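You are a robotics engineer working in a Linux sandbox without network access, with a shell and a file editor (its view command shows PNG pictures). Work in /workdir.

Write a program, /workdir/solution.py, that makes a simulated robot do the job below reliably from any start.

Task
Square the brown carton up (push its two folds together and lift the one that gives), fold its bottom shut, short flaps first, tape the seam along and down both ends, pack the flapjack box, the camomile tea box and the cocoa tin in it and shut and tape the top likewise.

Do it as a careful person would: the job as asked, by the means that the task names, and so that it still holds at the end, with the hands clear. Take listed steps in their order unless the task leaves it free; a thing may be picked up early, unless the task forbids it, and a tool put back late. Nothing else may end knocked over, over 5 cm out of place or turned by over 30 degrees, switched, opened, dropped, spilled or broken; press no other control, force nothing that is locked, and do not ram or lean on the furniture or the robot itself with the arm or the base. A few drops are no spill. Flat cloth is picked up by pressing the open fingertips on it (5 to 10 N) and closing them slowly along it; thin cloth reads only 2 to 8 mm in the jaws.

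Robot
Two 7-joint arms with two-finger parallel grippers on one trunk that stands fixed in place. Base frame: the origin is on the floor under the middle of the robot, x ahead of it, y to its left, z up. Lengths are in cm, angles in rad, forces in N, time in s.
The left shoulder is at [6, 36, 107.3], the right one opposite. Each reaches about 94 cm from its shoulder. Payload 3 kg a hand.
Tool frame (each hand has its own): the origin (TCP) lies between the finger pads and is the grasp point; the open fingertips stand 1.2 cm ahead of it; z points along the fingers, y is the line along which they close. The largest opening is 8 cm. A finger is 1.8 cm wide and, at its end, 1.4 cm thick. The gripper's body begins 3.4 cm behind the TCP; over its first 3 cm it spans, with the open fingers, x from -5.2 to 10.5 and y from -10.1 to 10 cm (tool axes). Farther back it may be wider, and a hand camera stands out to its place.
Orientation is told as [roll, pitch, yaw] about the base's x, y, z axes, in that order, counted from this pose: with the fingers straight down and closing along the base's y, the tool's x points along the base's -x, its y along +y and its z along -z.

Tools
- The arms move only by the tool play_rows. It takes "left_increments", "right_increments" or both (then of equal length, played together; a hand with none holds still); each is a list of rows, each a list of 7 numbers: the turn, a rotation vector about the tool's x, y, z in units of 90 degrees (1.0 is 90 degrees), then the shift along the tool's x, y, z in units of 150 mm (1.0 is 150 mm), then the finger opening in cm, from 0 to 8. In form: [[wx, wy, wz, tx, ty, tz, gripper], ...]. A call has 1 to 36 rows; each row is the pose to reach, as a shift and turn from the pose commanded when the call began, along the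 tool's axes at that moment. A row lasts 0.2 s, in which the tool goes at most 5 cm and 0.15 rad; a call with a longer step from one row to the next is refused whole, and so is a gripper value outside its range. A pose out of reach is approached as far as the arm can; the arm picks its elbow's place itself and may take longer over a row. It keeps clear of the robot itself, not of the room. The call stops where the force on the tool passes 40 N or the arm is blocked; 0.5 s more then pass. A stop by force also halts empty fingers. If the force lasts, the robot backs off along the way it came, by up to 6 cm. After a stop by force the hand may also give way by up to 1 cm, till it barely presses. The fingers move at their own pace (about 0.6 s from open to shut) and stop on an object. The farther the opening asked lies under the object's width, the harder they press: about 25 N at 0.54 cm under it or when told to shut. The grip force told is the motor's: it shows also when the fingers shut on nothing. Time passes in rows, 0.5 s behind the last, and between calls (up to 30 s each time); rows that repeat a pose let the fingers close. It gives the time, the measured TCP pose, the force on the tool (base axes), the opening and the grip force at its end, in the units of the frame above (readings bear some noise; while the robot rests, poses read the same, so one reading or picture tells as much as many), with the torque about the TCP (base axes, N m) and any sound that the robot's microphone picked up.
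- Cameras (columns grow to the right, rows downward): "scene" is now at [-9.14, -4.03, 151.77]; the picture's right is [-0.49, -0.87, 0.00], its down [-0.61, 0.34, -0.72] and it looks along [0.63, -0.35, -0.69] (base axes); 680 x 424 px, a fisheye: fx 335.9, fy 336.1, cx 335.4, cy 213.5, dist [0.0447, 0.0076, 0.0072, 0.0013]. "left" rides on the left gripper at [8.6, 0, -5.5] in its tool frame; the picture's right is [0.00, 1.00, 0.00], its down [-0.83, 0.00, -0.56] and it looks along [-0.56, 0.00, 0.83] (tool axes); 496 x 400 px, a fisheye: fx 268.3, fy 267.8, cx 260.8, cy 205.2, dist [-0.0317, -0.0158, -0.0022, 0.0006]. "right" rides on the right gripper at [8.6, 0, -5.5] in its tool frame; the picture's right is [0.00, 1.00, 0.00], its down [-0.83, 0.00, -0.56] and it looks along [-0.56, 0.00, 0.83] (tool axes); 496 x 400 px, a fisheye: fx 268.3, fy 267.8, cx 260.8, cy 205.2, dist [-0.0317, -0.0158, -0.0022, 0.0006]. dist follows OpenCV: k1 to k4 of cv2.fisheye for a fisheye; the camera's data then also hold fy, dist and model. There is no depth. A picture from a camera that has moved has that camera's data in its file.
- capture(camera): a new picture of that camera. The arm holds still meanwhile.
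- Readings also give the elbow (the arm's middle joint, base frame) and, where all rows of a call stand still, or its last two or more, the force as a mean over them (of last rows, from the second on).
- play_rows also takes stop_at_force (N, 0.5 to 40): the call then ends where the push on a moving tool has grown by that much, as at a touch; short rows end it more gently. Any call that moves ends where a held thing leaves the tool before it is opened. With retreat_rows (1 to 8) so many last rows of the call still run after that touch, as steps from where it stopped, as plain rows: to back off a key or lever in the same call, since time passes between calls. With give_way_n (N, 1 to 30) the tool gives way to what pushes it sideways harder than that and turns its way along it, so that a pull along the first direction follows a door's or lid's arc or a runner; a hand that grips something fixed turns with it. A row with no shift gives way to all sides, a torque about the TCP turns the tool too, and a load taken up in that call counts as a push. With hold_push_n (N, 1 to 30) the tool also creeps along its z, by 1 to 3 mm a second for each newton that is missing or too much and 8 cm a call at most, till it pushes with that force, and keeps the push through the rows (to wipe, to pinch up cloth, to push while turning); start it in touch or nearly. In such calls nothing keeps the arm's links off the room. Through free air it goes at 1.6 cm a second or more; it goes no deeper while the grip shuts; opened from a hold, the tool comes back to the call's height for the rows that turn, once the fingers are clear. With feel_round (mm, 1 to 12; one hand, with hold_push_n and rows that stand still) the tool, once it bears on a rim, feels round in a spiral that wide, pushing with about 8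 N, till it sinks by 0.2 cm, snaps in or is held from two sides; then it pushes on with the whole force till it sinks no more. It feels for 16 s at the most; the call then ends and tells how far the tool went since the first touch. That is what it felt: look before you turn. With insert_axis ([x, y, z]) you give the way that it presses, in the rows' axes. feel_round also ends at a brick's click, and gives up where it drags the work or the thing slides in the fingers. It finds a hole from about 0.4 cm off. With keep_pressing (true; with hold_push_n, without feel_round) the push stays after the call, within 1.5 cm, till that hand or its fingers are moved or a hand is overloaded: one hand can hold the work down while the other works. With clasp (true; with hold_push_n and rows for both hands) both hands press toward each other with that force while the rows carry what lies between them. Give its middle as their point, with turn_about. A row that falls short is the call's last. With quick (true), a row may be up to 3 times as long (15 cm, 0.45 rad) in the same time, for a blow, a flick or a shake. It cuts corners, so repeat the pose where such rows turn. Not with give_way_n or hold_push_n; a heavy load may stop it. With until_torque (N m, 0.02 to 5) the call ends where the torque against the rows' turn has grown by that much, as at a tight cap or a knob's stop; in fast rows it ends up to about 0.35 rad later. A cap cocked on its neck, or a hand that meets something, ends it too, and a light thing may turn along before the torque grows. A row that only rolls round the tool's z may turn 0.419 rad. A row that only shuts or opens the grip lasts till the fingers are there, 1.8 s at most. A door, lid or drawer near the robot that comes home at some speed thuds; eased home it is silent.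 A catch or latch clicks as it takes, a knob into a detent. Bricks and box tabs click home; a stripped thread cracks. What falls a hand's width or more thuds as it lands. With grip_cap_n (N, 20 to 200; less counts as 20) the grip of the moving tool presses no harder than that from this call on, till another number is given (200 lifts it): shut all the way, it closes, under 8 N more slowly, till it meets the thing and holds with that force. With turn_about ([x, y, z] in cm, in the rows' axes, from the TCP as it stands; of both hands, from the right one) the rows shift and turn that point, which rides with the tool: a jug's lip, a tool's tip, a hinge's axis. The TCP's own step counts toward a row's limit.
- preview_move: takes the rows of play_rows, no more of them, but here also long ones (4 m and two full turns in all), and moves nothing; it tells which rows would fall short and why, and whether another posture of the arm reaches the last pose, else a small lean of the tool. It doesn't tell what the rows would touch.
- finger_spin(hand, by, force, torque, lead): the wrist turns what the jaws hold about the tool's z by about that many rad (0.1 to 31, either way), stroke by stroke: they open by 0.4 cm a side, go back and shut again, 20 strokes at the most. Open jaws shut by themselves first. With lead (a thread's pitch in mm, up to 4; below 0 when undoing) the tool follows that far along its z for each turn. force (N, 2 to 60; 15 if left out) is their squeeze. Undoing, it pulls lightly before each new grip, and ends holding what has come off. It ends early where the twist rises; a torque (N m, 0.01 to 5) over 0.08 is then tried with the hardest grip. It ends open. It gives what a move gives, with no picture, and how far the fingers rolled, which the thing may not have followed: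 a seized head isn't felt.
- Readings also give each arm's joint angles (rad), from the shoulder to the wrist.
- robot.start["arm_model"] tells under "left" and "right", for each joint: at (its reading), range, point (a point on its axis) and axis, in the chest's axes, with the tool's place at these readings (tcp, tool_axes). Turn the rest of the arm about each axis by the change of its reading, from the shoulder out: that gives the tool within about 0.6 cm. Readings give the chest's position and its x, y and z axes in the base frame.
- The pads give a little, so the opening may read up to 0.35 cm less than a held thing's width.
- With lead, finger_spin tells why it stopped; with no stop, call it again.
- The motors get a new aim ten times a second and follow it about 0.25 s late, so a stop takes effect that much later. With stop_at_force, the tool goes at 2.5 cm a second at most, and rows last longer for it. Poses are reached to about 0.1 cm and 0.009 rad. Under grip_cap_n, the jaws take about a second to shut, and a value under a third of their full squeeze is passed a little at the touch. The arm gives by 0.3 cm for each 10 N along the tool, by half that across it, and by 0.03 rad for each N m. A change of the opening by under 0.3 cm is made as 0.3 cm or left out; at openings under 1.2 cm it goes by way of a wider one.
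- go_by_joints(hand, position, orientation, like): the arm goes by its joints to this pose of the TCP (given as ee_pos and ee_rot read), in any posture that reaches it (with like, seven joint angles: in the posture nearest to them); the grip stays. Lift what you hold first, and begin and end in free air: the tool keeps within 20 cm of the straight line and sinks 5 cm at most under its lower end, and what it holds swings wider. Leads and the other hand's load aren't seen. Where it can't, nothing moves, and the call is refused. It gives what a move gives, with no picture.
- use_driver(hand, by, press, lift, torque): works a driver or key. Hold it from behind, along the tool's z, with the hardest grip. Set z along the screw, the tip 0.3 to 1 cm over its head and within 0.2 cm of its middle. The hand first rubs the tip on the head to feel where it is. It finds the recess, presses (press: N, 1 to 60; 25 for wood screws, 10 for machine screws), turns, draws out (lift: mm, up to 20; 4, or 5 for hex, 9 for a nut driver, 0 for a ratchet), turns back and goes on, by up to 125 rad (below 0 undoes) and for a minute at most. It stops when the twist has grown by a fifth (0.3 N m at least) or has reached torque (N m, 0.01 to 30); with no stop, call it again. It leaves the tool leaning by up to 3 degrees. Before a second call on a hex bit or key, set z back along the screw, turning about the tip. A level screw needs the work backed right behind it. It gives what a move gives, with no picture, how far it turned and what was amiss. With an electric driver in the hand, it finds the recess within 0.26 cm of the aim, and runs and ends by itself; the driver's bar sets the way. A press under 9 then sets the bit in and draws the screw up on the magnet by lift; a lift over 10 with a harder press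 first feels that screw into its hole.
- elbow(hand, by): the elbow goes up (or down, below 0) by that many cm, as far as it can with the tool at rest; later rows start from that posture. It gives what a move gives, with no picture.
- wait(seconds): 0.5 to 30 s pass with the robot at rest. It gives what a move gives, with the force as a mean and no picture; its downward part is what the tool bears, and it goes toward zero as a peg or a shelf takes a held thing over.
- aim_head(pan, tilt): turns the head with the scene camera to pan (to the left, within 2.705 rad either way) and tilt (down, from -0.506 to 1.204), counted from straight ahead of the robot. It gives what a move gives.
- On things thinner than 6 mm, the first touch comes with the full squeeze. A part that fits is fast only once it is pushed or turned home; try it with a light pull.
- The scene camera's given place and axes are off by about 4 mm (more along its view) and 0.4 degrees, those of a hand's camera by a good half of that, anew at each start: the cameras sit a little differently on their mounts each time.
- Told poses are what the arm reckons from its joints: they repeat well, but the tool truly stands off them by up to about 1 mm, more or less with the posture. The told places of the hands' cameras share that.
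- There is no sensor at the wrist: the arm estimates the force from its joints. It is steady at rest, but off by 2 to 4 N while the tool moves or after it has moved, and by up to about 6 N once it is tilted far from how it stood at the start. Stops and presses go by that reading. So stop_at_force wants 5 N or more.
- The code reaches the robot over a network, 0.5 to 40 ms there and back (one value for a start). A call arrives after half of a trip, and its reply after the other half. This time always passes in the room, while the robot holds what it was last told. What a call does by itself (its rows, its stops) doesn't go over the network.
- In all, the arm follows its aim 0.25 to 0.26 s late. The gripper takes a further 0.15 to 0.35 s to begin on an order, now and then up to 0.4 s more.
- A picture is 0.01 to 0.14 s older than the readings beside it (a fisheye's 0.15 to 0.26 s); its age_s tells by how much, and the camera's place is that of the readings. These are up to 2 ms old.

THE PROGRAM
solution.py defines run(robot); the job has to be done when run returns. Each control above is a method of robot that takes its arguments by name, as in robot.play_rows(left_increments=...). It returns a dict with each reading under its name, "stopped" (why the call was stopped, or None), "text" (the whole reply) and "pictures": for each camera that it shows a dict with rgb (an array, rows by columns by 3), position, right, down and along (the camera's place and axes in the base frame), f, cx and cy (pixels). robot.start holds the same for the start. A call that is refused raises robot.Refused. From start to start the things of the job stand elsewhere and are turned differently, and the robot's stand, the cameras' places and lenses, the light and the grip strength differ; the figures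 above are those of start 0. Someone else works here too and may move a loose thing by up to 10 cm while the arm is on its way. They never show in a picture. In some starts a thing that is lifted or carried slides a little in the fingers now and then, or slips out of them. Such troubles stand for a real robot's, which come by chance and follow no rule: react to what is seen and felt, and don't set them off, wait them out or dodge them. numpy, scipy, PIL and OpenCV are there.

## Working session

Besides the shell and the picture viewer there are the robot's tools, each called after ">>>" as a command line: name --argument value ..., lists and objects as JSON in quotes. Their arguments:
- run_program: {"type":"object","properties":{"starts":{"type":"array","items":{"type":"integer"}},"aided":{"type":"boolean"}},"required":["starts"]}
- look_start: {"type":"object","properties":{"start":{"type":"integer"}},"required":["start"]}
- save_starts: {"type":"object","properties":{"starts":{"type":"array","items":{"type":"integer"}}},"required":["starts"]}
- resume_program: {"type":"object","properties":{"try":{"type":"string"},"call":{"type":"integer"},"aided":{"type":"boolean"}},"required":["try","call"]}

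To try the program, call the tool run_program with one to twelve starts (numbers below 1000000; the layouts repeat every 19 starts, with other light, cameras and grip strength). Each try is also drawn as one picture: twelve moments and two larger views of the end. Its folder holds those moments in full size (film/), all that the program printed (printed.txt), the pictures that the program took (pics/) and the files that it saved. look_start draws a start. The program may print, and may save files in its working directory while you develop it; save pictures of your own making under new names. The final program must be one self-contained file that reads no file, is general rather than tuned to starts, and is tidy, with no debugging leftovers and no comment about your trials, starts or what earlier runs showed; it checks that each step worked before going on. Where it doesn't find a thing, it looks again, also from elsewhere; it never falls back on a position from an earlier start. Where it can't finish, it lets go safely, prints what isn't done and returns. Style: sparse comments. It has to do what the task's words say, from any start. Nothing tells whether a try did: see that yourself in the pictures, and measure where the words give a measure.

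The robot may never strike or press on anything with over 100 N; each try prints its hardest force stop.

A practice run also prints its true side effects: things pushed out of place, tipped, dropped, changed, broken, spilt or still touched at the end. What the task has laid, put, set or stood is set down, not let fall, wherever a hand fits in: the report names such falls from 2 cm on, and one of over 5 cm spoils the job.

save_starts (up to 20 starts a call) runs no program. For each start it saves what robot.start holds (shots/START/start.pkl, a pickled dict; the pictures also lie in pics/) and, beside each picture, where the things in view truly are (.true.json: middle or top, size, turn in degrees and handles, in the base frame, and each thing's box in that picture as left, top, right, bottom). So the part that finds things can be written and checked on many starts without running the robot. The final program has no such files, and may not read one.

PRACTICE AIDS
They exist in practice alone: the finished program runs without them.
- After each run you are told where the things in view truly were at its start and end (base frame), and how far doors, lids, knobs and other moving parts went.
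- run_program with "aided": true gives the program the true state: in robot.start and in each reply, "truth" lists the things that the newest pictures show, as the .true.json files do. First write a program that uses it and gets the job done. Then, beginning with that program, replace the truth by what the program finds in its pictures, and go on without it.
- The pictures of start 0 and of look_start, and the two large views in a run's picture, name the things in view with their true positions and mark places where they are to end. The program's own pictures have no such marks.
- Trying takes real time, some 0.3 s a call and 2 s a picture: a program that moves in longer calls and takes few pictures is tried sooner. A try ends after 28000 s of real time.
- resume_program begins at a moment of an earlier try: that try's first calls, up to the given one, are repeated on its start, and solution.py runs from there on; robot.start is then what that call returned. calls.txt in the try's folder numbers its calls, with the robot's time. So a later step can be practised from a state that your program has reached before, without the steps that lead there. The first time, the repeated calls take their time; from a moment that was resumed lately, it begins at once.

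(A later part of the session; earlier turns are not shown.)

>>> run_program --starts '[19,23,24,25,26,27,29,30,31,35,36,37]' --aided true

```text
start 19: the program ran to its end; ended at 1240 s after 550 calls; force stops 0; side effects: none; picture: runs/069_start19/film.png
truly, at the start (base frame, cm): brown carton middle [73.9, -19.0, 74.2], turned -99.0 degrees; flapjack box middle [78.9, 4.9, 76.1], turned 88.0 degrees; brown carton inside top [69.0, -18.3, 81.8], turned -99.0 degrees; camomile tea box middle [89.8, 18.7, 76.4], turned 162.0 degrees; cocoa tin middle [64.2, 3.4, 76.8], turned -133.0 degrees; brown carton back bottom flap middle [62.4, -32.4, 75.1], turned to 0.0 degrees (shut 90.0, open 0.0); brown carton front bottom flap middle [64.6, -17.6, 74.2], turned to 0.0 degrees (shut 90.0, open 0.0); brown carton left bottom flap middle [65.5, -14.2, 74.8], turned to 0.0 degrees (shut 90.0, open 0.0); brown carton back wall middle [71.6, -33.8, 75.1], turned to 178.0 degrees (shut 90.0, open 0.0); brown carton left wall middle [74.4, -15.5, 74.8], turned to 2.0 degrees (shut 90.0, open 0.0); brown carton back top flap middle [80.9, -35.2, 75.1], turned to 0.0 degrees (shut 90.0, open 0.0); brown carton front top flap middle [83.2, -20.4, 74.2], turned to 0.0 degrees (shut 90.0, open 0.0); brown carton left top flap middle [83.3, -16.9, 74.8], turned to 0.0 degrees (shut 90.0, open 0.0)
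truly, at the end (base frame, cm): brown carton middle [58.5, -9.0, 79.7], turned 148.0 degrees; brown carton right top flap middle [56.2, 1.7, 84.9], turned to 89.9 degrees (shut 90.0, open 0.0); brown carton back top flap middle [64.1, 1.1, 85.3], turned to 90.2 degrees (shut 90.0, open 0.0); brown carton right wall middle [52.9, 3.6, 79.7], turned to 87.4 degrees (shut 90.0, open 0.0); brown carton back wall middle [66.2, 4.3, 79.7], turned to 92.6 degrees (shut 90.0, open 0.0); brown carton front top flap middle [60.6, -5.8, 85.3], turned to 90.2 degrees (shut 90.0, open 0.0); red tape gun middle [76.2, -55.4, 76.9], turned 17.0 degrees; brown carton left top flap middle [68.5, -6.4, 84.9], turned to 89.9 degrees (shut 90.0, open 0.0)
truly, parts that move: brown carton back bottom flap turns from 90 (shut) to 0 (open) degrees: 0 at the start, -5.5 to 90.3 on the way, 90 at the end; brown carton front bottom flap turns from 90 (shut) to 0 (open) degrees: 0 at the start, -1.5 to 90.3 on the way, 90 at the end; brown carton left bottom flap turns from 90 (shut) to 0 (open) degrees: 0 at the start, 0 to 110.4 on the way, 89.7 at the end; brown carton back wall turns from 90 (shut) to 0 (open) degrees: 178 at the start, 88.2 to 178 on the way, 92.6 at the end; brown carton left wall turns from 90 (shut) to 0 (open) degrees: 2 at the start, 2 to 91.8 on the way, 87.4 at the end; brown carton back top flap turns from 90 (shut) to 0 (open) degrees: 0 at the start, -113.4 to 90.3 on the way, 90.2 at the end; brown carton front top flap turns from 90 (shut) to 0 (open) degrees: 0 at the start, -115.5 to 90.3 on the way, 90.2 at the end; brown carton left top flap turns from 90 (shut) to 0 (open) degrees: 0 at the start, 0 to 110.3 on the way, 89.9 at the end
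427 Trouble: a thing slipped out of the right hand
550 DONE 550

start 23: the program ran to its end; ended at 588 s after 272 calls; force stops 0; side effects: none; picture: runs/069_start23/film.png
truly, at the start (base frame, cm): brown carton middle [70.1, -21.3, 74.2], turned -75.0 degrees; flapjack box middle [58.6, 4.1, 76.1], turned 122.0 degrees; brown carton inside top [65.3, -22.6, 81.8], turned -75.0 degrees; camomile tea box middle [78.7, 17.1, 76.4], turned 166.0 degrees; cocoa tin middle [69.6, 1.5, 76.8], turned 38.0 degrees; brown carton back bottom flap middle [64.9, -38.2, 75.1], turned to 0.0 degrees (shut 90.0, open 0.0); brown carton front bottom flap middle [61.1, -23.7, 74.2], turned to 0.0 degrees (shut 90.0, open 0.0); brown carton back wall middle [74.0, -35.8, 75.1], turned to 178.0 degrees (shut 90.0, open 0.0); brown carton left bottom flap middle [60.5, -20.2, 74.8], turned to 0.0 degrees (shut 90.0, open 0.0); brown carton left wall middle [69.2, -17.9, 74.8], turned to 2.0 degrees (shut 90.0, open 0.0); brown carton back top flap middle [83.1, -33.4, 75.1], turned to 0.0 degrees (shut 90.0, open 0.0); brown carton left top flap middle [77.9, -15.6, 74.8], turned to 0.0 degrees (shut 90.0, open 0.0); red tape gun middle [77.0, -60.3, 76.9], turned -7.0 degrees; brown carton front top flap middle [79.2, -18.9, 74.2], turned to 0.0 degrees (shut 90.0, open 0.0)
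truly, at the end (base frame, cm): brown carton middle [59.6, -9.8, 87.1], turned -35.0 degrees; flapjack box middle [55.9, 33.0, 76.1], turned 90.0 degrees; brown carton inside top [63.9, -3.5, 92.1], turned -35.0 degrees; camomile tea box middle [75.1, 33.1, 76.4], turned 90.0 degrees; cocoa tin middle [65.7, 33.1, 76.8], turned 38.0 degrees; brown carton right bottom flap middle [70.4, -7.7, 92.3], turned to 90.0 degrees (shut 90.0, open 0.0); brown carton front bottom flap middle [61.7, -6.6, 92.7], turned to 90.3 degrees (shut 90.0, open 0.0); brown carton back bottom flap middle [66.7, -0.7, 92.7], turned to 90.2 degrees (shut 90.0, open 0.0); brown carton right wall middle [73.4, -10.0, 87.1], turned to 87.4 degrees (shut 90.0, open 0.0); brown carton left bottom flap middle [58.1, 0.4, 92.3], turned to 90.0 degrees (shut 90.0, open 0.0); brown carton back wall middle [68.9, 2.5, 87.1], turned to 92.6 degrees (shut 90.0, open 0.0); brown carton left wall middle [55.0, 2.7, 87.1], turned to 87.4 degrees (shut 90.0, open 0.0); brown carton front top flap middle [59.6, -9.7, 77.8], turned to 0.6 degrees (shut 90.0, open 0.0); brown carton back top flap middle [68.8, 2.4, 77.8], turned to 0.7 degrees (shut 90.0, open 0.0); brown carton left top flap middle [55.0, 2.7, 78.2], turned to -0.0 degrees (shut 90.0, open 0.0); carton leaflet middle [102.5, -24.6, 87.3], turned -97.0 degrees
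truly, parts that move: brown carton back bottom flap turns from 90 (shut) to 0 (open) degrees: 0 at the start, -5.5 to 90.3 on the way, 90.2 at the end; brown carton front bottom flap turns from 90 (shut) to 0 (open) degrees: 0 at the start, -1.5 to 90.3 on the way, 90.3 at the end; brown carton back wall turns from 90 (shut) to 0 (open) degrees: 178 at the start, 89.1 to 178 on the way, 92.6 at the end; brown carton left bottom flap turns from 90 (shut) to 0 (open) degrees: 0 at the start, 0 to 111.7 on the way, 90 at the end; brown carton left wall turns from 90 (shut) to 0 (open) degrees: 2 at the start, 2 to 90.9 on the way, 87.4 at the end; brown carton back top flap turns from 90 (shut) to 0 (open) degrees: 0 at the start, -0.1 to 1.7 on the way, 0.7 at the end; brown carton left top flap turns from 90 (shut) to 0 (open) degrees: 0 at the start, 0 to 0 on the way, -0 at the end; brown carton front top flap turns from 90 (shut) to 0 (open) degrees: 0 at the start, -1.3 to 2.6 on the way, 0.6 at the end
219 Trouble: the long flaps are not shut
243 Trouble: the long flaps are not shut
256 Trouble: the left hand fell short
269 Trouble: the left hand fell short
272 FAILED shut and tape the bottom

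start 24: the program ran to its end; ended at 1471 s after 666 calls; force stops 0; side effects: none; picture: runs/069_start24/film.png
truly, at the start (base frame, cm): brown carton middle [62.4, -8.4, 74.2], turned -82.0 degrees; flapjack box middle [80.8, 0.2, 76.1], turned 94.0 degrees; brown carton inside top [57.5, -9.1, 81.8], turned -82.0 degrees; camomile tea box middle [78.5, 18.8, 76.4], turned -139.0 degrees; cocoa tin middle [55.6, 9.0, 76.8], turned 161.0 degrees; brown carton back bottom flap middle [55.3, -24.6, 75.1], turned to 0.0 degrees (shut 90.0, open 0.0); brown carton left bottom flap middle [53.0, -6.2, 74.8], turned to 0.0 degrees (shut 90.0, open 0.0); brown carton left wall middle [61.9, -4.9, 74.8], turned to 2.0 degrees (shut 90.0, open 0.0); brown carton back wall middle [64.6, -23.2, 75.1], turned to 178.0 degrees (shut 90.0, open 0.0); brown carton front bottom flap middle [53.1, -9.8, 74.2], turned to 0.0 degrees (shut 90.0, open 0.0); brown carton left top flap middle [70.8, -3.6, 74.8], turned to 0.0 degrees (shut 90.0, open 0.0); brown carton front top flap middle [71.7, -7.0, 74.2], turned to 0.0 degrees (shut 90.0, open 0.0); brown carton back top flap middle [73.9, -21.8, 75.1], turned to 0.0 degrees (shut 90.0, open 0.0)
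truly, at the end (base frame, cm): brown carton middle [62.3, -12.1, 87.1], turned -24.0 degrees; flapjack box middle [65.5, 33.0, 76.1], turned 90.0 degrees; brown carton inside top [65.4, -5.1, 92.1], turned -24.0 degrees; camomile tea box middle [74.9, 33.1, 76.4], turned 90.0 degrees; cocoa tin middle [56.0, 33.1, 76.8], turned 118.0 degrees; brown carton left bottom flap middle [58.9, -2.3, 92.3], turned to 90.0 degrees (shut 90.0, open 0.0); brown carton front bottom flap middle [63.8, -8.6, 92.7], turned to 90.3 degrees (shut 90.0, open 0.0); brown carton left wall middle [55.5, -0.6, 87.1], turned to 87.4 degrees (shut 90.0, open 0.0); brown carton back bottom flap middle [67.6, -1.8, 92.7], turned to 90.3 degrees (shut 90.0, open 0.0); brown carton back wall middle [69.2, 1.7, 87.1], turned to 92.6 degrees (shut 90.0, open 0.0); brown carton right bottom flap middle [72.5, -8.1, 92.3], turned to 90.0 degrees (shut 90.0, open 0.0); brown carton left top flap middle [55.5, -0.6, 78.2], turned to -0.0 degrees (shut 90.0, open 0.0); brown carton right wall middle [75.9, -9.8, 87.1], turned to 87.4 degrees (shut 90.0, open 0.0); brown carton front top flap middle [62.3, -12.0, 77.8], turned to 1.3 degrees (shut 90.0, open 0.0); brown carton back top flap middle [69.2, 1.7, 77.8], turned to 0.2 degrees (shut 90.0, open 0.0); brown carton right top flap middle [75.9, -9.8, 78.2], turned to 0.0 degrees (shut 90.0, open 0.0)
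truly, parts that move: brown carton back bottom flap turns from 90 (shut) to 0 (open) degrees: 0 at the start, -4.7 to 90.3 on the way, 90.3 at the end; brown carton left bottom flap turns from 90 (shut) to 0 (open) degrees: 0 at the start, 0 to 114.7 on the way, 90 at the end; brown carton left wall turns from 90 (shut) to 0 (open) degrees: 2 at the start, 2 to 91.6 on the way, 87.4 at the end; brown carton back wall turns from 90 (shut) to 0 (open) degrees: 178 at the start, 88.4 to 178 on the way, 92.6 at the end; brown carton front bottom flap turns from 90 (shut) to 0 (open) degrees: 0 at the start, -1.4 to 90.3 on the way, 90.3 at the end; brown carton left top flap turns from 90 (shut) to 0 (open) degrees: 0 at the start, 0 to 0 on the way, -0 at the end; brown carton front top flap turns from 90 (shut) to 0 (open) degrees: 0 at the start, -1.4 to 2.3 on the way, 1.3 at the end; brown carton back top flap turns from 90 (shut) to 0 (open) degrees: 0 at the start, -0.4 to 2.7 on the way, 0.2 at the end
13 Trouble: the left hand missed its hold
37 Trouble: a thing slipped out of the left hand
422 Trouble: the tape does not hold
590 Trouble: the right hand fell short
635 Trouble: the right hand fell short
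663 Trouble: the long flaps are not shut
666 FAILED shut and tape the bottom

start 25: the program ran to its end; ended at 1041 s after 465 calls; force stops 1, the hardest at 43 N; side effects: none; picture: runs/069_start25/film.png
truly, at the start (base frame, cm): brown carton middle [74.7, -12.8, 74.2], turned -122.0 degrees; flapjack box middle [79.0, 13.9, 76.1], turned -83.0 degrees; brown carton inside top [70.6, -10.2, 81.8], turned -122.0 degrees; camomile tea box middle [92.0, 15.0, 76.4], turned -123.0 degrees; cocoa tin middle [60.7, 12.8, 76.8], turned 177.0 degrees; brown carton back bottom flap middle [58.8, -20.5, 75.1], turned to 0.0 degrees (shut 90.0, open 0.0); brown carton right bottom flap middle [57.3, -23.7, 74.4], turned to -0.0 degrees (shut 90.0, open 0.0); brown carton back wall middle [66.8, -25.5, 75.1], turned to 178.0 degrees (shut 90.0, open 0.0); brown carton back top flap middle [74.7, -30.5, 75.1], turned to 0.0 degrees (shut 90.0, open 0.0); brown carton front bottom flap middle [66.8, -7.8, 74.2], turned to 0.0 degrees (shut 90.0, open 0.0); brown carton left bottom flap middle [69.0, -5.1, 74.8], turned to 0.0 degrees (shut 90.0, open 0.0); brown carton left wall middle [76.6, -9.9, 74.8], turned to 2.0 degrees (shut 90.0, open 0.0); brown carton front top flap middle [82.7, -17.8, 74.2], turned to 0.0 degrees (shut 90.0, open 0.0); brown carton left top flap middle [84.2, -14.7, 74.8], turned to 0.0 degrees (shut 90.0, open 0.0); red tape gun middle [84.3, -45.5, 76.9], turned 11.0 degrees
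truly, at the end (base frame, cm): brown carton middle [59.1, -10.2, 79.7], turned 152.0 degrees; brown carton right top flap middle [56.1, 0.4, 84.9], turned to 89.9 degrees (shut 90.0, open 0.0); brown carton back top flap middle [64.0, 0.3, 85.3], turned to 90.2 degrees (shut 90.0, open 0.0); brown carton right wall middle [52.6, 2.0, 79.7], turned to 87.4 degrees (shut 90.0, open 0.0); brown carton back wall middle [65.8, 3.7, 79.7], turned to 92.6 degrees (shut 90.0, open 0.0); brown carton front top flap middle [61.0, -6.8, 85.3], turned to 90.2 degrees (shut 90.0, open 0.0); brown carton left top flap middle [68.9, -6.9, 84.9], turned to 89.9 degrees (shut 90.0, open 0.0); red tape gun middle [84.1, -45.5, 76.9], turned 12.0 degrees
truly, parts that move: brown carton back bottom flap turns from 90 (shut) to 0 (open) degrees: 0 at the start, -6 to 90.3 on the way, 90 at the end; brown carton right bottom flap turns from 90 (shut) to 0 (open) degrees: -0 at the start, -0 to 109.4 on the way, 89.8 at the end; brown carton back wall turns from 90 (shut) to 0 (open) degrees: 178 at the start, 89.1 to 178 on the way, 92.6 at the end; brown carton back top flap turns from 90 (shut) to 0 (open) degrees: 0 at the start, -113.5 to 90.3 on the way, 90.2 at the end; brown carton front bottom flap turns from 90 (shut) to 0 (open) degrees: 0 at the start, -1.5 to 90.3 on the way, 90 at the end; brown carton left bottom flap turns from 90 (shut) to 0 (open) degrees: 0 at the start, 0 to 112.2 on the way, 89.7 at the end; brown carton left wall turns from 90 (shut) to 0 (open) degrees: 2 at the start, 2 to 90.9 on the way, 87.4 at the end; brown carton front top flap turns from 90 (shut) to 0 (open) degrees: 0 at the start, -114.6 to 90.3 on the way, 90.2 at the end
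160 Trouble: stopped in row 4 (left hand): the force on the tool passed its limit at 43 N (the
177 Trouble: stopped in row 5 (left hand): the held thing left the tool; the commanded pose is
465 DONE 465

start 26: the program ran to its end; ended at 1041 s after 473 calls; force stops 0; side effects: none; picture: runs/069_start26/film.png
truly, at the start (base frame, cm): brown carton middle [73.7, -20.0, 74.2], turned -111.0 degrees; flapjack box middle [62.6, 9.3, 76.1], turned 64.0 degrees; brown carton inside top [69.1, -18.2, 81.8], turned -111.0 degrees; camomile tea box middle [77.1, 1.4, 76.4], turned 166.0 degrees; cocoa tin middle [51.3, 10.5, 76.8], turned 155.0 degrees; brown carton back bottom flap middle [59.6, -30.5, 75.1], turned to 0.0 degrees (shut 90.0, open 0.0); brown carton back wall middle [68.3, -33.9, 75.1], turned to 178.0 degrees (shut 90.0, open 0.0); brown carton front bottom flap middle [65.0, -16.6, 74.2], turned to 0.0 degrees (shut 90.0, open 0.0); brown carton left bottom flap middle [66.6, -13.4, 74.8], turned to 0.0 degrees (shut 90.0, open 0.0); brown carton back top flap middle [77.1, -37.3, 75.1], turned to 0.0 degrees (shut 90.0, open 0.0); brown carton left wall middle [75.0, -16.7, 74.8], turned to 2.0 degrees (shut 90.0, open 0.0); brown carton front top flap middle [82.5, -23.4, 74.2], turned to 0.0 degrees (shut 90.0, open 0.0); red tape gun middle [77.7, -53.4, 76.9], turned 12.0 degrees; brown carton left top flap middle [83.4, -19.9, 74.8], turned to 0.0 degrees (shut 90.0, open 0.0)
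truly, at the end (base frame, cm): brown carton middle [60.9, -10.8, 79.7], turned 154.0 degrees; brown carton right top flap middle [57.5, -0.4, 84.9], turned to 90.0 degrees (shut 90.0, open 0.0); brown carton back top flap middle [65.5, -0.2, 85.3], turned to 90.3 degrees (shut 90.0, open 0.0); brown carton right wall middle [54.0, 1.2, 79.7], turned to 87.7 degrees (shut 90.0, open 0.0); brown carton front top flap middle [62.5, -7.4, 85.3], turned to 90.3 degrees (shut 90.0, open 0.0); brown carton back wall middle [67.2, 3.2, 79.7], turned to 92.3 degrees (shut 90.0, open 0.0); brown carton left top flap middle [70.5, -7.2, 84.9], turned to 90.0 degrees (shut 90.0, open 0.0); brown carton left wall middle [74.0, -8.8, 79.7], turned to 87.7 degrees (shut 90.0, open 0.0); red tape gun middle [67.0, -48.5, 76.9], turned -100.0 degrees
truly, parts that move: brown carton back bottom flap turns from 90 (shut) to 0 (open) degrees: 0 at the start, -5.7 to 90.3 on the way, 90 at the end; brown carton back wall turns from 90 (shut) to 0 (open) degrees: 178 at the start, 89 to 178 on the way, 92.3 at the end; brown carton front bottom flap turns from 90 (shut) to 0 (open) degrees: 0 at the start, -1.5 to 90.3 on the way, 90 at the end; brown carton left bottom flap turns from 90 (shut) to 0 (open) degrees: 0 at the start, 0 to 110.5 on the way, 89.7 at the end; brown carton back top flap turns from 90 (shut) to 0 (open) degrees: 0 at the start, -112.6 to 90.3 on the way, 90.3 at the end; brown carton left wall turns from 90 (shut) to 0 (open) degrees: 2 at the start, 2 to 91 on the way, 87.7 at the end; brown carton front top flap turns from 90 (shut) to 0 (open) degrees: 0 at the start, -114.3 to 90.3 on the way, 90.3 at the end; brown carton left top flap turns from 90 (shut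) to 0 (open) degrees: 0 at the start, -0.2 to 111.4 on the way, 90 at the end
418 Trouble: the long flaps are not shut
442 Trouble: the long flaps are not shut
456 Trouble: the long flaps are not shut
470 Trouble: the long flaps are not shut
473 FAILED shut and tape the top

start 27: the program ran to its end; ended at 998 s after 432 calls; force stops 0; side effects: none; picture: runs/069_start27/film.png
truly, at the start (base frame, cm): brown carton middle [62.4, -13.0, 74.2], turned -86.0 degrees; flapjack box middle [73.8, 20.5, 76.1], turned -177.0 degrees; brown carton inside top [57.5, -13.4, 81.8], turned -86.0 degrees; camomile tea box middle [82.0, 0.7, 76.4], turned 142.0 degrees; cocoa tin middle [67.7, 6.4, 76.8], turned -36.0 degrees; brown carton back bottom flap middle [54.0, -28.6, 75.1], turned to 0.0 degrees (shut 90.0, open 0.0); brown carton front bottom flap middle [53.1, -13.7, 74.2], turned to 0.0 degrees (shut 90.0, open 0.0); brown carton left bottom flap middle [53.2, -10.1, 74.8], turned to 0.0 degrees (shut 90.0, open 0.0); brown carton back wall middle [63.4, -28.0, 75.1], turned to 178.0 degrees (shut 90.0, open 0.0); brown carton left wall middle [62.2, -9.5, 74.8], turned to 2.0 degrees (shut 90.0, open 0.0); brown carton back top flap middle [72.8, -27.4, 75.1], turned to 0.0 degrees (shut 90.0, open 0.0); brown carton front top flap middle [71.8, -12.4, 74.2], turned to 0.0 degrees (shut 90.0, open 0.0); brown carton left top flap middle [71.2, -8.9, 74.8], turned to 0.0 degrees (shut 90.0, open 0.0)
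truly, at the end (base frame, cm): brown carton middle [58.4, -9.9, 79.7], turned 153.0 degrees; brown carton right top flap middle [55.1, 0.6, 84.9], turned to 89.9 degrees (shut 90.0, open 0.0); brown carton back top flap middle [63.1, 0.7, 85.3], turned to 90.2 degrees (shut 90.0, open 0.0); brown carton back wall middle [64.8, 4.1, 79.7], turned to 92.4 degrees (shut 90.0, open 0.0); brown carton right wall middle [51.6, 2.2, 79.7], turned to 87.6 degrees (shut 90.0, open 0.0); brown carton front top flap middle [60.1, -6.5, 85.3], turned to 90.2 degrees (shut 90.0, open 0.0); brown carton left top flap middle [68.1, -6.4, 84.9], turned to 89.9 degrees (shut 90.0, open 0.0); red tape gun middle [79.0, -55.9, 76.9], turned 9.0 degrees
truly, parts that move: brown carton back bottom flap turns from 90 (shut) to 0 (open) degrees: 0 at the start, -25.7 to 90.3 on the way, 90 at the end; brown carton front bottom flap turns from 90 (shut) to 0 (open) degrees: 0 at the start, -26.6 to 90.3 on the way, 90 at the end; brown carton left bottom flap turns from 90 (shut) to 0 (open) degrees: 0 at the start, 0 to 109.8 on the way, 89.7 at the end; brown carton back wall turns from 90 (shut) to 0 (open) degrees: 178 at the start, 89 to 178 on the way, 92.4 at the end; brown carton left wall turns from 90 (shut) to 0 (open) degrees: 2 at the start, 2 to 91 on the way, 87.6 at the end; brown carton back top flap turns from 90 (shut) to 0 (open) degrees: 0 at the start, -111.8 to 90.3 on the way, 90.2 at the end; brown carton front top flap turns from 90 (shut) to 0 (open) degrees: 0 at the start, -115 to 90.3 on the way, 90.2 at the end; brown carton left top flap turns from 90 (shut) to 0 (open) degrees: 0 at the start, -0.6 to 112.6 on the way, 89.9 at the end
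23 Trouble: the left hand missed its hold
432 DONE 432

start 29: the program ran to its end; ended at 1038 s after 469 calls; force stops 0; side effects: none; picture: runs/069_start29/film.png
truly, at the start (base frame, cm): brown carton middle [65.6, -16.6, 74.2], turned -49.0 degrees; flapjack box middle [65.9, 16.4, 76.1], turned -119.0 degrees; brown carton inside top [61.9, -19.9, 81.8], turned -49.0 degrees; camomile tea box middle [84.3, 19.2, 76.4], turned 94.0 degrees; cocoa tin middle [54.3, 3.8, 76.8], turned -53.0 degrees; brown carton left bottom flap middle [56.5, -19.8, 74.8], turned to 0.0 degrees (shut 90.0, open 0.0); brown carton front bottom flap middle [58.5, -22.7, 74.2], turned to 0.0 degrees (shut 90.0, open 0.0); brown carton left wall middle [63.3, -14.0, 74.8], turned to 2.0 degrees (shut 90.0, open 0.0); brown carton back bottom flap middle [68.3, -34.1, 75.1], turned to 0.0 degrees (shut 90.0, open 0.0); brown carton back wall middle [75.4, -28.0, 75.1], turned to 178.0 degrees (shut 90.0, open 0.0); brown carton left top flap middle [70.2, -8.1, 74.8], turned to 0.0 degrees (shut 90.0, open 0.0); brown carton front top flap middle [72.7, -10.5, 74.2], turned to 0.0 degrees (shut 90.0, open 0.0); brown carton back top flap middle [82.5, -21.8, 75.1], turned to 0.0 degrees (shut 90.0, open 0.0)
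truly, at the end (base frame, cm): brown carton middle [60.5, -10.8, 79.7], turned 153.0 degrees; brown carton right top flap middle [57.2, -0.3, 84.9], turned to 89.9 degrees (shut 90.0, open 0.0); brown carton back top flap middle [65.2, -0.2, 85.3], turned to 90.2 degrees (shut 90.0, open 0.0); brown carton right wall middle [53.8, 1.3, 79.7], turned to 87.5 degrees (shut 90.0, open 0.0); brown carton back wall middle [66.9, 3.2, 79.7], turned to 92.5 degrees (shut 90.0, open 0.0); red tape gun middle [70.6, -53.4, 76.9], turned 3.0 degrees; brown carton front top flap middle [62.3, -7.4, 85.3], turned to 90.2 degrees (shut 90.0, open 0.0); brown carton left top flap middle [70.2, -7.3, 84.9], turned to 89.9 degrees (shut 90.0, open 0.0)
truly, parts that move: brown carton left bottom flap turns from 90 (shut) to 0 (open) degrees: 0 at the start, 0 to 111.1 on the way, 89.7 at the end; brown carton front bottom flap turns from 90 (shut) to 0 (open) degrees: 0 at the start, -1.4 to 90.3 on the way, 90 at the end; brown carton left wall turns from 90 (shut) to 0 (open) degrees: 2 at the start, 2 to 91.3 on the way, 87.5 at the end; brown carton back bottom flap turns from 90 (shut) to 0 (open) degrees: 0 at the start, -5.6 to 90.3 on the way, 90.1 at the end; brown carton back wall turns from 90 (shut) to 0 (open) degrees: 178 at the start, 88.7 to 178 on the way, 92.5 at the end; brown carton left top flap turns from 90 (shut) to 0 (open) degrees: 0 at the start, -0.5 to 113.9 on the way, 89.9 at the end; brown carton front top flap turns from 90 (shut) to 0 (open) degrees: 0 at the start, -115.8 to 90.3 on the way, 90.2 at the end; brown carton back top flap turns from 90 (shut) to 0 (open) degrees: 0 at the start, -113.2 to 90.3 on the way, 90.2 at the end
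293 Trouble: a thing slipped out of the left hand
443 Trouble: the long flaps are not shut
469 DONE 469

start 30: the program ran to its end; ended at 1452 s after 646 calls; force stops 0; side effects: none; picture: runs/069_start30/film.png
truly, at the start (base frame, cm): brown carton middle [71.4, -21.0, 74.2], turned -87.0 degrees; flapjack box middle [63.8, 0.2, 76.1], turned 18.0 degrees; brown carton inside top [66.5, -21.3, 81.8], turned -87.0 degrees; camomile tea box middle [66.4, 20.3, 76.4], turned -8.0 degrees; cocoa tin middle [81.1, -2.2, 76.8], turned 77.0 degrees; brown carton front bottom flap middle [62.1, -21.5, 74.2], turned to 0.0 degrees (shut 90.0, open 0.0); brown carton back bottom flap middle [62.8, -36.4, 75.1], turned to 0.0 degrees (shut 90.0, open 0.0); brown carton left bottom flap middle [62.3, -17.9, 74.8], turned to 0.0 degrees (shut 90.0, open 0.0); brown carton right bottom flap middle [63.3, -39.9, 74.4], turned to -0.0 degrees (shut 90.0, open 0.0); brown carton back wall middle [72.1, -36.0, 75.1], turned to 178.0 degrees (shut 90.0, open 0.0); brown carton left wall middle [71.3, -17.5, 74.8], turned to 2.0 degrees (shut 90.0, open 0.0); brown carton left top flap middle [80.3, -17.1, 74.8], turned to 0.0 degrees (shut 90.0, open 0.0); brown carton front top flap middle [80.8, -20.6, 74.2], turned to 0.0 degrees (shut 90.0, open 0.0); brown carton back top flap middle [81.5, -35.5, 75.1], turned to 0.0 degrees (shut 90.0, open 0.0)
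truly, at the end (base frame, cm): brown carton middle [62.6, -13.5, 87.1], turned -21.0 degrees; flapjack box middle [61.3, 33.4, 76.1], turned 90.0 degrees; brown carton inside top [65.3, -6.4, 92.1], turned -21.0 degrees; camomile tea box middle [69.0, 33.1, 76.4], turned -90.0 degrees; cocoa tin middle [78.7, 33.5, 76.8], turned 17.0 degrees; brown carton left bottom flap middle [58.7, -3.9, 92.3], turned to 90.0 degrees (shut 90.0, open 0.0); brown carton back bottom flap middle [67.4, -3.0, 92.7], turned to 90.3 degrees (shut 90.0, open 0.0); brown carton left wall middle [55.2, -2.4, 87.1], turned to 87.4 degrees (shut 90.0, open 0.0); brown carton front bottom flap middle [63.9, -10.0, 92.7], turned to 90.3 degrees (shut 90.0, open 0.0); brown carton back wall middle [68.7, 0.6, 87.1], turned to 92.6 degrees (shut 90.0, open 0.0); red tape gun middle [66.9, -48.1, 76.9], turned -100.0 degrees; brown carton left top flap middle [55.2, -2.4, 78.2], turned to 0.0 degrees (shut 90.0, open 0.0); brown carton back top flap middle [68.7, 0.6, 77.8], turned to -0.4 degrees (shut 90.0, open 0.0); brown carton front top flap middle [62.6, -13.4, 77.8], turned to 1.6 degrees (shut 90.0, open 0.0); brown carton right top flap middle [76.1, -10.5, 78.2], turned to -0.0 degrees (shut 90.0, open 0.0)
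truly, parts that move: brown carton front bottom flap turns from 90 (shut) to 0 (open) degrees: 0 at the start, -1.5 to 90.3 on the way, 90.3 at the end; brown carton back bottom flap turns from 90 (shut) to 0 (open) degrees: 0 at the start, -5.1 to 90.3 on the way, 90.3 at the end; brown carton left bottom flap turns from 90 (shut) to 0 (open) degrees: 0 at the start, 0 to 112.2 on the way, 90 at the end; brown carton right bottom flap turns from 90 (shut) to 0 (open) degrees: -0 at the start, -0 to 109.4 on the way, 90 at the end; brown carton back wall turns from 90 (shut) to 0 (open) degrees: 178 at the start, 89.4 to 178 on the way, 92.6 at the end; brown carton left wall turns from 90 (shut) to 0 (open) degrees: 2 at the start, 2 to 90.6 on the way, 87.4 at the end; brown carton left top flap turns from 90 (shut) to 0 (open) degrees: 0 at the start, 0 to 0 on the way, 0 at the end; brown carton front top flap turns from 90 (shut) to 0 (open) degrees: 0 at the start, -0.5 to 2.9 on the way, 1.6 at the end
282 Trouble: the long flaps are not shut
305 Trouble: the long flaps are not shut
391 Trouble: the long flaps are not shut
424 Trouble: a thing slipped out of the right hand
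638 Trouble: the right hand fell short
646 FAILED shut and tape the bottom

start 31: the program ran to its end; ended at 976 s after 420 calls; force stops 0; side effects: camomile tea box was let fall 2 cm into its place; picture: runs/069_start31/film.png
truly, at the start (base frame, cm): brown carton middle [70.3, -23.4, 74.2], turned -65.0 degrees; flapjack box middle [79.1, 17.5, 76.1], turned 79.0 degrees; brown carton inside top [65.8, -25.6, 81.8], turned -65.0 degrees; camomile tea box middle [83.0, -2.9, 76.4], turned 4.0 degrees; cocoa tin middle [60.0, 7.1, 76.8], turned 84.0 degrees; brown carton left bottom flap middle [60.7, -24.1, 74.8], turned to 0.0 degrees (shut 90.0, open 0.0); brown carton front bottom flap middle [61.8, -27.4, 74.2], turned to 0.0 degrees (shut 90.0, open 0.0); brown carton back bottom flap middle [68.1, -41.0, 75.1], turned to 0.0 degrees (shut 90.0, open 0.0); brown carton left wall middle [68.8, -20.3, 74.8], turned to 2.0 degrees (shut 90.0, open 0.0); brown carton right bottom flap middle [70.0, -44.0, 74.4], turned to -0.0 degrees (shut 90.0, open 0.0); brown carton back wall middle [76.6, -37.0, 75.1], turned to 178.0 degrees (shut 90.0, open 0.0); brown carton left top flap middle [76.9, -16.5, 74.8], turned to 0.0 degrees (shut 90.0, open 0.0)
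truly, at the end (base frame, cm): brown carton middle [58.6, -10.0, 79.7], turned 146.0 degrees; brown carton right top flap middle [56.6, 0.8, 84.9], turned to 89.9 degrees (shut 90.0, open 0.0); brown carton back top flap middle [64.5, -0.1, 85.3], turned to 90.2 degrees (shut 90.0, open 0.0); brown carton right wall middle [53.4, 2.9, 79.7], turned to 87.5 degrees (shut 90.0, open 0.0); brown carton back wall middle [66.7, 3.1, 79.7], turned to 92.5 degrees (shut 90.0, open 0.0); brown carton front top flap middle [60.7, -6.8, 85.3], turned to 90.2 degrees (shut 90.0, open 0.0); brown carton left top flap middle [68.6, -7.7, 84.9], turned to 89.9 degrees (shut 90.0, open 0.0); red tape gun middle [78.6, -55.5, 76.9], turned -1.0 degrees
truly, parts that move: brown carton left bottom flap turns from 90 (shut) to 0 (open) degrees: 0 at the start, 0 to 111.2 on the way, 89.7 at the end; brown carton front bottom flap turns from 90 (shut) to 0 (open) degrees: 0 at the start, -1.5 to 90.3 on the way, 90 at the end; brown carton back bottom flap turns from 90 (shut) to 0 (open) degrees: 0 at the start, -6.2 to 90.3 on the way, 90 at the end; brown carton left wall turns from 90 (shut) to 0 (open) degrees: 2 at the start, 2 to 90.9 on the way, 87.5 at the end; brown carton right bottom flap turns from 90 (shut) to 0 (open) degrees: -0 at the start, -0 to 108.2 on the way, 89.8 at the end; brown carton back wall turns from 90 (shut) to 0 (open) degrees: 178 at the start, 89.1 to 178 on the way, 92.5 at the end; brown carton left top flap turns from 90 (shut) to 0 (open) degrees: 0 at the start, 0 to 112.3 on the way, 89.9 at the end; brown carton back top flap turns from 90 (shut) to 0 (open) degrees: 0 at the start, -112.5 to 90.3 on the way, 90.2 at the end
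420 DONE 420

start 35: the program ran to its end; ended at 611 s after 281 calls; force stops 0; side effects: none; picture: runs/069_start35/film.png
truly, at the start (base frame, cm): brown carton middle [69.0, -30.2, 74.2], turned -85.0 degrees; flapjack box middle [69.4, -3.5, 76.1], turned 75.0 degrees; brown carton inside top [64.0, -30.7, 81.8], turned -85.0 degrees; camomile tea box middle [69.4, 13.3, 76.4], turned -134.0 degrees; cocoa tin middle [53.3, -3.2, 76.8], turned 31.0 degrees; brown carton front bottom flap middle [59.6, -31.1, 74.2], turned to 0.0 degrees (shut 90.0, open 0.0); brown carton back bottom flap middle [61.0, -46.0, 75.1], turned to 0.0 degrees (shut 90.0, open 0.0); brown carton left bottom flap middle [59.7, -27.5, 74.8], turned to 0.0 degrees (shut 90.0, open 0.0); brown carton back wall middle [70.4, -45.1, 75.1], turned to 178.0 degrees (shut 90.0, open 0.0); brown carton left wall middle [68.7, -26.7, 74.8], turned to 2.0 degrees (shut 90.0, open 0.0)
truly, at the end (base frame, cm): brown carton middle [57.7, -9.6, 87.1], turned -36.0 degrees; flapjack box middle [74.8, 30.7, 76.1], turned 90.0 degrees; brown carton inside top [62.2, -3.3, 92.1], turned -36.0 degrees; camomile tea box middle [65.6, 30.7, 76.4], turned -90.0 degrees; cocoa tin middle [56.0, 30.7, 76.8], turned 31.0 degrees; brown carton left bottom flap middle [56.3, 0.7, 92.3], turned to 90.0 degrees (shut 90.0, open 0.0); brown carton front bottom flap middle [59.9, -6.5, 92.7], turned to 90.3 degrees (shut 90.0, open 0.0); brown carton left wall middle [53.3, 3.0, 87.1], turned to 87.5 degrees (shut 90.0, open 0.0); brown carton back bottom flap middle [64.9, -0.6, 92.7], turned to 90.3 degrees (shut 90.0, open 0.0); brown carton back wall middle [67.1,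 2.5, 87.1], turned to 92.5 degrees (shut 90.0, open 0.0); brown carton right bottom flap middle [68.5, -7.7, 92.3], turned to 90.0 degrees (shut 90.0, open 0.0); brown carton left top flap middle [53.3, 3.0, 78.2], turned to 0.0 degrees (shut 90.0, open 0.0); brown carton right wall middle [71.5, -10.0, 87.1], turned to 87.5 degrees (shut 90.0, open 0.0); brown carton front top flap middle [57.7, -9.5, 77.8], turned to 1.2 degrees (shut 90.0, open 0.0); brown carton back top flap middle [67.1, 2.5, 77.8], turned to 1.0 degrees (shut 90.0, open 0.0); brown carton right top flap middle [71.5, -10.0, 78.2], turned to 0.4 degrees (shut 90.0, open 0.0)
truly, parts that move: brown carton front bottom flap turns from 90 (shut) to 0 (open) degrees: 0 at the start, -1.5 to 90.3 on the way, 90.3 at the end; brown carton back bottom flap turns from 90 (shut) to 0 (open) degrees: 0 at the start, -5.9 to 90.3 on the way, 90.3 at the end; brown carton left bottom flap turns from 90 (shut) to 0 (open) degrees: 0 at the start, 0 to 110.8 on the way, 90 at the end; brown carton back wall turns from 90 (shut) to 0 (open) degrees: 178 at the start, 88.9 to 178 on the way, 92.5 at the end; brown carton left wall turns from 90 (shut) to 0 (open) degrees: 2 at the start, 2 to 91.1 on the way, 87.5 at the end; brown carton back top flap turns from 90 (shut) to 0 (open) degrees: 0 at the start, -1.1 to 1.6 on the way, 1 at the end; brown carton front top flap turns from 90 (shut) to 0 (open) degrees: 0 at the start, -1 to 2.5 on the way, 1.2 at the end; brown carton left top flap turns from 90 (shut) to 0 (open) degrees: 0 at the start, 0 to 0 on the way, 0 at the end
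207 Trouble: a thing slipped out of the right hand
251 Trouble: the long flaps are not shut
264 Trouble: the long flaps are not shut
278 Trouble: the long flaps are not shut
281 FAILED shut and tape the bottom

start 36: the program ran to its end; ended at 999 s after 430 calls; force stops 0; side effects: none; picture: runs/069_start36/film.png
truly, at the start (base frame, cm): flapjack box middle [59.2, 14.5, 76.1], turned -151.0 degrees; brown carton inside top [72.8, -17.6, 81.8], turned -132.0 degrees; camomile tea box middle [76.8, 4.6, 76.4], turned 124.0 degrees; cocoa tin middle [56.4, -13.4, 76.8], turned -89.0 degrees; brown carton back bottom flap middle [59.5, -25.9, 75.1], turned to 0.0 degrees (shut 90.0, open 0.0); brown carton right bottom flap middle [57.5, -28.7, 74.4], turned to -0.0 degrees (shut 90.0, open 0.0); brown carton back wall middle [66.5, -32.1, 75.1], turned to 178.0 degrees (shut 90.0, open 0.0); brown carton front bottom flap middle [69.4, -14.6, 74.2], turned to 0.0 degrees (shut 90.0, open 0.0); brown carton back top flap middle [73.5, -38.3, 75.1], turned to 0.0 degrees (shut 90.0, open 0.0); brown carton left bottom flap middle [72.1, -12.3, 74.8], turned to 0.0 degrees (shut 90.0, open 0.0); brown carton left wall middle [78.8, -18.2, 74.8], turned to 2.0 degrees (shut 90.0, open 0.0); brown carton front top flap middle [83.5, -27.1, 74.2], turned to 0.0 degrees (shut 90.0, open 0.0)
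truly, at the end (base frame, cm): brown carton middle [58.6, -9.4, 79.7], turned 146.0 degrees; brown carton right top flap middle [56.6, 1.3, 84.9], turned to 89.9 degrees (shut 90.0, open 0.0); brown carton back top flap middle [64.5, 0.5, 85.3], turned to 90.2 degrees (shut 90.0, open 0.0); brown carton right wall middle [53.3, 3.4, 79.7], turned to 87.5 degrees (shut 90.0, open 0.0); brown carton back wall middle [66.6, 3.7, 79.7], turned to 92.5 degrees (shut 90.0, open 0.0); brown carton front top flap middle [60.7, -6.3, 85.3], turned to 90.2 degrees (shut 90.0, open 0.0); red tape gun middle [69.6, -62.5, 76.9], turned -14.0 degrees; brown carton left top flap middle [68.6, -7.1, 84.9], turned to 89.9 degrees (shut 90.0, open 0.0)
truly, parts that move: brown carton back bottom flap turns from 90 (shut) to 0 (open) degrees: 0 at the start, -6 to 90.3 on the way, 90 at the end; brown carton right bottom flap turns from 90 (shut) to 0 (open) degrees: -0 at the start, -0 to 111 on the way, 89.8 at the end; brown carton back wall turns from 90 (shut) to 0 (open) degrees: 178 at the start, 88.9 to 178 on the way, 92.5 at the end; brown carton front bottom flap turns from 90 (shut) to 0 (open) degrees: 0 at the start, -1.5 to 90.3 on the way, 90 at the end; brown carton back top flap turns from 90 (shut) to 0 (open) degrees: 0 at the start, -113.3 to 90.3 on the way, 90.2 at the end; brown carton left bottom flap turns from 90 (shut) to 0 (open) degrees: 0 at the start, 0 to 109.7 on the way, 89.7 at the end; brown carton left wall turns from 90 (shut) to 0 (open) degrees: 2 at the start, 2 to 91.1 on the way, 87.5 at the end; brown carton front top flap turns from 90 (shut) to 0 (open) degrees: 0 at the start, -114.7 to 90.3 on the way, 90.2 at the end
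430 DONE 430

start 37: the program ran to its end; ended at 971 s after 428 calls; force stops 0; side effects: none; picture: runs/069_start37/film.png
truly, at the start (base frame, cm): brown carton middle [64.1, -24.8, 74.2], turned -67.0 degrees; flapjack box middle [66.6, 19.5, 76.1], turned 26.0 degrees; brown carton inside top [59.6, -26.7, 81.8], turned -67.0 degrees; camomile tea box middle [82.1, 7.9, 76.4], turned -139.0 degrees; cocoa tin middle [69.7, 4.4, 76.8], turned -72.0 degrees; brown carton left bottom flap middle [54.5, -25.1, 74.8], turned to 0.0 degrees (shut 90.0, open 0.0); brown carton front bottom flap middle [55.5, -28.5, 74.2], turned to 0.0 degrees (shut 90.0, open 0.0); brown carton left wall middle [62.7, -21.5, 74.8], turned to 2.0 degrees (shut 90.0, open 0.0); brown carton back bottom flap middle [61.4, -42.2, 75.1], turned to 0.0 degrees (shut 90.0, open 0.0); brown carton back wall middle [70.0, -38.5, 75.1], turned to 178.0 degrees (shut 90.0, open 0.0); brown carton left top flap middle [71.0, -18.0, 74.8], turned to 0.0 degrees (shut 90.0, open 0.0); brown carton front top flap middle [72.7, -21.1, 74.2], turned to 0.0 degrees (shut 90.0, open 0.0); brown carton back top flap middle [78.6, -34.8, 75.1], turned to 0.0 degrees (shut 90.0, open 0.0); red tape gun middle [74.4, -58.0, 76.9], turned 17.0 degrees
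truly, at the end (base frame, cm): brown carton middle [59.4, -10.4, 79.7], turned 152.0 degrees; brown carton right top flap middle [56.3, 0.1, 84.9], turned to 89.9 degrees (shut 90.0, open 0.0); brown carton back top flap middle [64.2, 0.1, 85.3], turned to 90.2 degrees (shut 90.0, open 0.0); brown carton right wall middle [52.8, 1.8, 79.7], turned to 87.4 degrees (shut 90.0, open 0.0); brown carton back wall middle [66.0, 3.5, 79.7], turned to 92.6 degrees (shut 90.0, open 0.0); brown carton front top flap middle [61.2, -7.0, 85.3], turned to 90.2 degrees (shut 90.0, open 0.0); red tape gun middle [74.7, -58.1, 76.9], turned 17.0 degrees; brown carton left top flap middle [69.1, -7.1, 84.9], turned to 89.9 degrees (shut 90.0, open 0.0)
truly, parts that move: brown carton left bottom flap turns from 90 (shut) to 0 (open) degrees: 0 at the start, 0 to 111.3 on the way, 89.7 at the end; brown carton front bottom flap turns from 90 (shut) to 0 (open) degrees: 0 at the start, -1.5 to 90.3 on the way, 90 at the end; brown carton left wall turns from 90 (shut) to 0 (open) degrees: 2 at the start, 2 to 91.4 on the way, 87.4 at the end; brown carton back bottom flap turns from 90 (shut) to 0 (open) degrees: 0 at the start, -6.1 to 90.3 on the way, 90 at the end; brown carton back wall turns from 90 (shut) to 0 (open) degrees: 178 at the start, 88.6 to 178 on the way, 92.6 at the end; brown carton left top flap turns from 90 (shut) to 0 (open) degrees: 0 at the start, -0.2 to 112.5 on the way, 89.9 at the end; brown carton front top flap turns from 90 (shut) to 0 (open) degrees: 0 at the start, -114.5 to 90.3 on the way, 90.2 at the end; brown carton back top flap turns from 90 (shut) to 0 (open) degrees: 0 at the start, -113 to 90.3 on the way, 90.2 at the end
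36 Trouble: the left hand missed its hold
428 DONE 428
```

```bash
cd /workdir; for s in 23 26 35; do echo "#### $s"; awk '/== 3/{f=1} f' runs/069_start$s/log.txt | grep -v "^    [-0-9]" | grep -A100 -m1 -B6 "not shut" | cut -c1-190 | head -24; done
```

```text
#### 23
    grip right 2.2 42.0
  160 gun 0.95 (66.3,-44.0) -99.8   | true (66.4,-43.3) -100.0  
    grip right 2.2 42.1
  203 carton 1.19 bottom up (64.9,-3.4) -34.0 sk89 r93 l75 f90 n90  | true bottom up (65.0,-3.2) -33.0 sk87 r90 l90 n90 f90 3s
  218 carton 1.08 bottom up (64.7,-3.3) -33.8 sk87 r75 l78 f87 n64  | true bottom up (64.8,-3.5) -33.0 sk87 r90 l90 n90 f90 
  at 218 Trouble ['attempt:1615', '<lambda>:1624', 'seal:1450', 'fetch_gun:1376', 'require:25'] [-2.8  4.4 19.9] [ 0.8 -2.   1. ] 2.52 8.0 [58.6  0.8 93.3] [ 68.8 -21.9 108.6]
Trouble: the long flaps are not shut
  226 carton 1.20 bottom up (64.4,-3.8) -33.4 sk88 r93 l76 f86 n93  | true bottom up (64.5,-3.7) -32.0 sk87 r90 l90 n90 f90 4s
  242 carton 1.09 bottom up (64.2,-3.7) -35.6 sk86 r72 l76 f92 n64  | true bottom up (64.4,-3.8) -35.0 sk87 r90 l90 n90 f90 3s
  at 242 Trouble ['attempt:1615', '<lambda>:1624', 'seal:1450', 'fetch_gun:1376', 'require:25'] [-1.6  3.5 22.8] [ 0.2 -2.1  0.4] 2.5 8.0 [58.   0.3 93.3] [ 68.8 -21.8 108.6]
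Trouble: the long flaps are not shut
  250 carton 1.12 bottom up (64.2,-4.0) -35.4 sk87 r93 l75 f86 n63  | true bottom up (64.3,-3.8) -35.0 sk87 r90 l90 n90 f90 4s
  SHORT 255 ['left h, approached as far as the arm can: row 6 (row 6: the arm would meet the other arm; short by 1.0 cm and 0.052 rad)']
  at 255 Trouble ['attempt:1615', '<lambda>:1624', 'seal:1449', 'hold_shut:1438', 'fold_long_flaps:1213', 'press_edge:1198', 'go:820', 'travel:233'] [0.1 0.1 2.8] [-1.4 -1.4 10. ] 4.88 0.0 [
Trouble: the left hand fell short
  263 carton 1.19 bottom up (64.2,-3.9) -35.4 sk88 r93 l75 f86 n90  | true bottom up (64.3,-3.7) -35.0 sk87 r90 l90 n90 f90 4s
  SHORT 268 ['left h, approached as far as the arm can: row 6 (row 6: the arm would meet the other arm; short by 1.0 cm and 0.052 rad)']
  at 268 Trouble ['attempt:1615', '<lambda>:1624', 'seal:1449', 'hold_shut:1438', 'fold_long_flaps:1213', 'press_edge:1198', 'go:820', 'travel:233'] [-0.9  0.5  2.9] [-1.9 -0.1  9.7] 4.38 0.
Trouble: the left hand fell short
FAILED shut and tape the bottom
#### 26
  352 carton 1.20 upright (63.7,-3.2) -28.3 sk86 r93 l93 f92 n93  | true upright (63.2,-3.4) -28.0 sk88 r90 l90 n90 f90 
  357 gun 1.09 (65.6,-43.9) -100.0   | true (66.1,-44.0) -100.0  
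    grip right 2.19 42.8
  402 carton 1.06 upright (64.1,-3.6) -27.2 sk88 r72 l93 f90 n86  | true upright (64.0,-3.7) -27.0 sk88 r90 l90 n90 f90 3s
  417 carton 1.02 upright (64.3,-3.5) -27.2 sk88 r72 l76 f86 n93  | true upright (64.0,-3.7) -27.0 sk88 r90 l90 n90 f90 
  at 417 Trouble ['attempt:1615', '<lambda>:1627', 'seal:1450', 'fetch_gun:1376', 'require:25'] [-5.5  3.9 18.5] [ 1.5  1.4 -0.7] 2.5 8.01 [57.4 -0.1 86. ] [ 68.7 -21.8 108.6]
Trouble: the long flaps are not shut
  426 carton 1.07 upright (64.1,-3.6) -27.4 sk88 r72 l93 f92 n86  | true upright (64.0,-3.7) -27.0 sk88 r90 l90 n90 f90 3s
  441 carton 1.14 upright (64.2,-3.9) -25.9 sk86 r72 l90 f86 n88  | true upright (64.0,-4.1) -26.0 sk88 r90 l90 n90 f90 
  at 441 Trouble ['attempt:1615', '<lambda>:1627', 'seal:1450', 'fetch_gun:1376', 'require:25'] [-5.9  4.3 18.7] [ 0.9 -0.2  0. ] 2.5 7.97 [57.4 -0.1 86. ] [ 68.8 -21.7 108.7]
Trouble: the long flaps are not shut
  450 carton 1.15 upright (64.0,-3.9) -26.8 sk86 r93 l93 f90 n90  | true upright (64.0,-4.0) -26.0 sk88 r90 l90 n90 f90 4s
  450 untaped 1.15 2  
  455 carton 1.14 upright (64.2,-3.9) -26.8 sk86 r64 l92 f84 n88  | true upright (64.0,-4.0) -26.0 sk88 r90 l90 n90 f90 
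  at 455 Trouble ['attempt:1615', '<lambda>:1627', 'seal:1450', 'fetch_gun:1376', 'require:25'] [-6.1  3.7 19.7] [ 1.4 -1.4 -0.5] 2.5 7.97 [57.3 -0.5 86. ] [ 68.8 -21.8 108.6]
Trouble: the long flaps are not shut
  464 carton 1.11 upright (64.0,-3.8) -26.5 sk88 r93 l93 f90 n90  | true upright (63.9,-3.9) -26.0 sk88 r90 l90 n90 f90 3s
  464 untaped 1.11 2  
  469 carton 1.01 upright (64.2,-3.6) -26.5 sk88 r72 l76 f86 n93  | true upright (64.0,-3.9) -26.0 sk88 r90 l90 n90 f90 
  at 469 Trouble ['attempt:1615', '<lambda>:1627', 'seal:1450', 'fetch_gun:1376', 'require:25'] [-6.   3.9 19.4] [ 1.  -1.1 -0.5] 2.52 7.97 [57.2 -0.4 86. ] [ 68.8 -21.8 108.6]
Trouble: the long flaps are not shut
FAILED shut and tape the top
#### 35
    grip right 2.19 25.9
  239 gun 0.94 (66.3,-43.9) -99.1   | true (66.5,-43.1) -100.0  
  245 carton 1.21 bottom up (63.2,-4.0) -36.3 sk89 r93 l93 f90 n90  | true bottom up (63.2,-3.5) -35.0 sk88 r90 l90 n90 f90 4s
  245 untaped 1.21 3  
  250 carton 1.07 bottom up (63.2,-4.0) -36.0 sk87 r70 l56 f90 n88  | true bottom up (63.2,-3.5) -35.0 sk88 r90 l90 n90 f90 3s
  at 250 Trouble ['attempt:1615', '<lambda>:1624', 'seal:1450', 'fetch_gun:1376', 'require:25'] [-2.8  1.2 19. ] [-1.7 -2.3 -1.9] 2.46 7.98 [57.1  0.5 93.3] [ 68.8 -21.8 108.6]
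Trouble: the long flaps are not shut
  258 carton 1.22 bottom up (62.5,-4.0) -36.3 sk88 r93 l93 f90 n90  | true bottom up (62.7,-3.6) -35.0 sk88 r90 l90 n90 f90 4s
  258 untaped 1.22 3  
  263 carton 1.16 bottom up (62.7,-4.1) -35.8 sk87 r72 l76 f87 n82  | true bottom up (62.7,-3.7) -35.0 sk88 r90 l90 n90 f90 3s
  at 263 Trouble ['attempt:1615', '<lambda>:1624', 'seal:1450', 'fetch_gun:1376', 'require:25'] [-2.3  3.  17.6] [-1.5 -1.3  0.2] 2.46 7.98 [56.4  0.5 93.3] [ 68.8 -21.8 108.6]
Trouble: the long flaps are not shut
  272 carton 1.19 bottom up (62.4,-3.7) -36.4 sk88 r93 l93 f90 n90  | true bottom up (62.7,-3.4) -36.0 sk88 r90 l90 n90 f90 4s
  272 untaped 1.19 3  
  277 carton 1.06 bottom up (62.6,-3.8) -36.4 sk87 r70 l56 f90 n88  | true bottom up (62.7,-3.4) -36.0 sk88 r90 l90 n90 f90 
  at 277 Trouble ['attempt:1615', '<lambda>:1624', 'seal:1450', 'fetch_gun:1376', 'require:25'] [-4.4  3.6 19.3] [-1.6 -2.3  1.2] 2.46 7.98 [56.3  0.8 93.3] [ 68.8 -21.8 108.7]
Trouble: the long flaps are not shut
FAILED shut and tape the bottom
```

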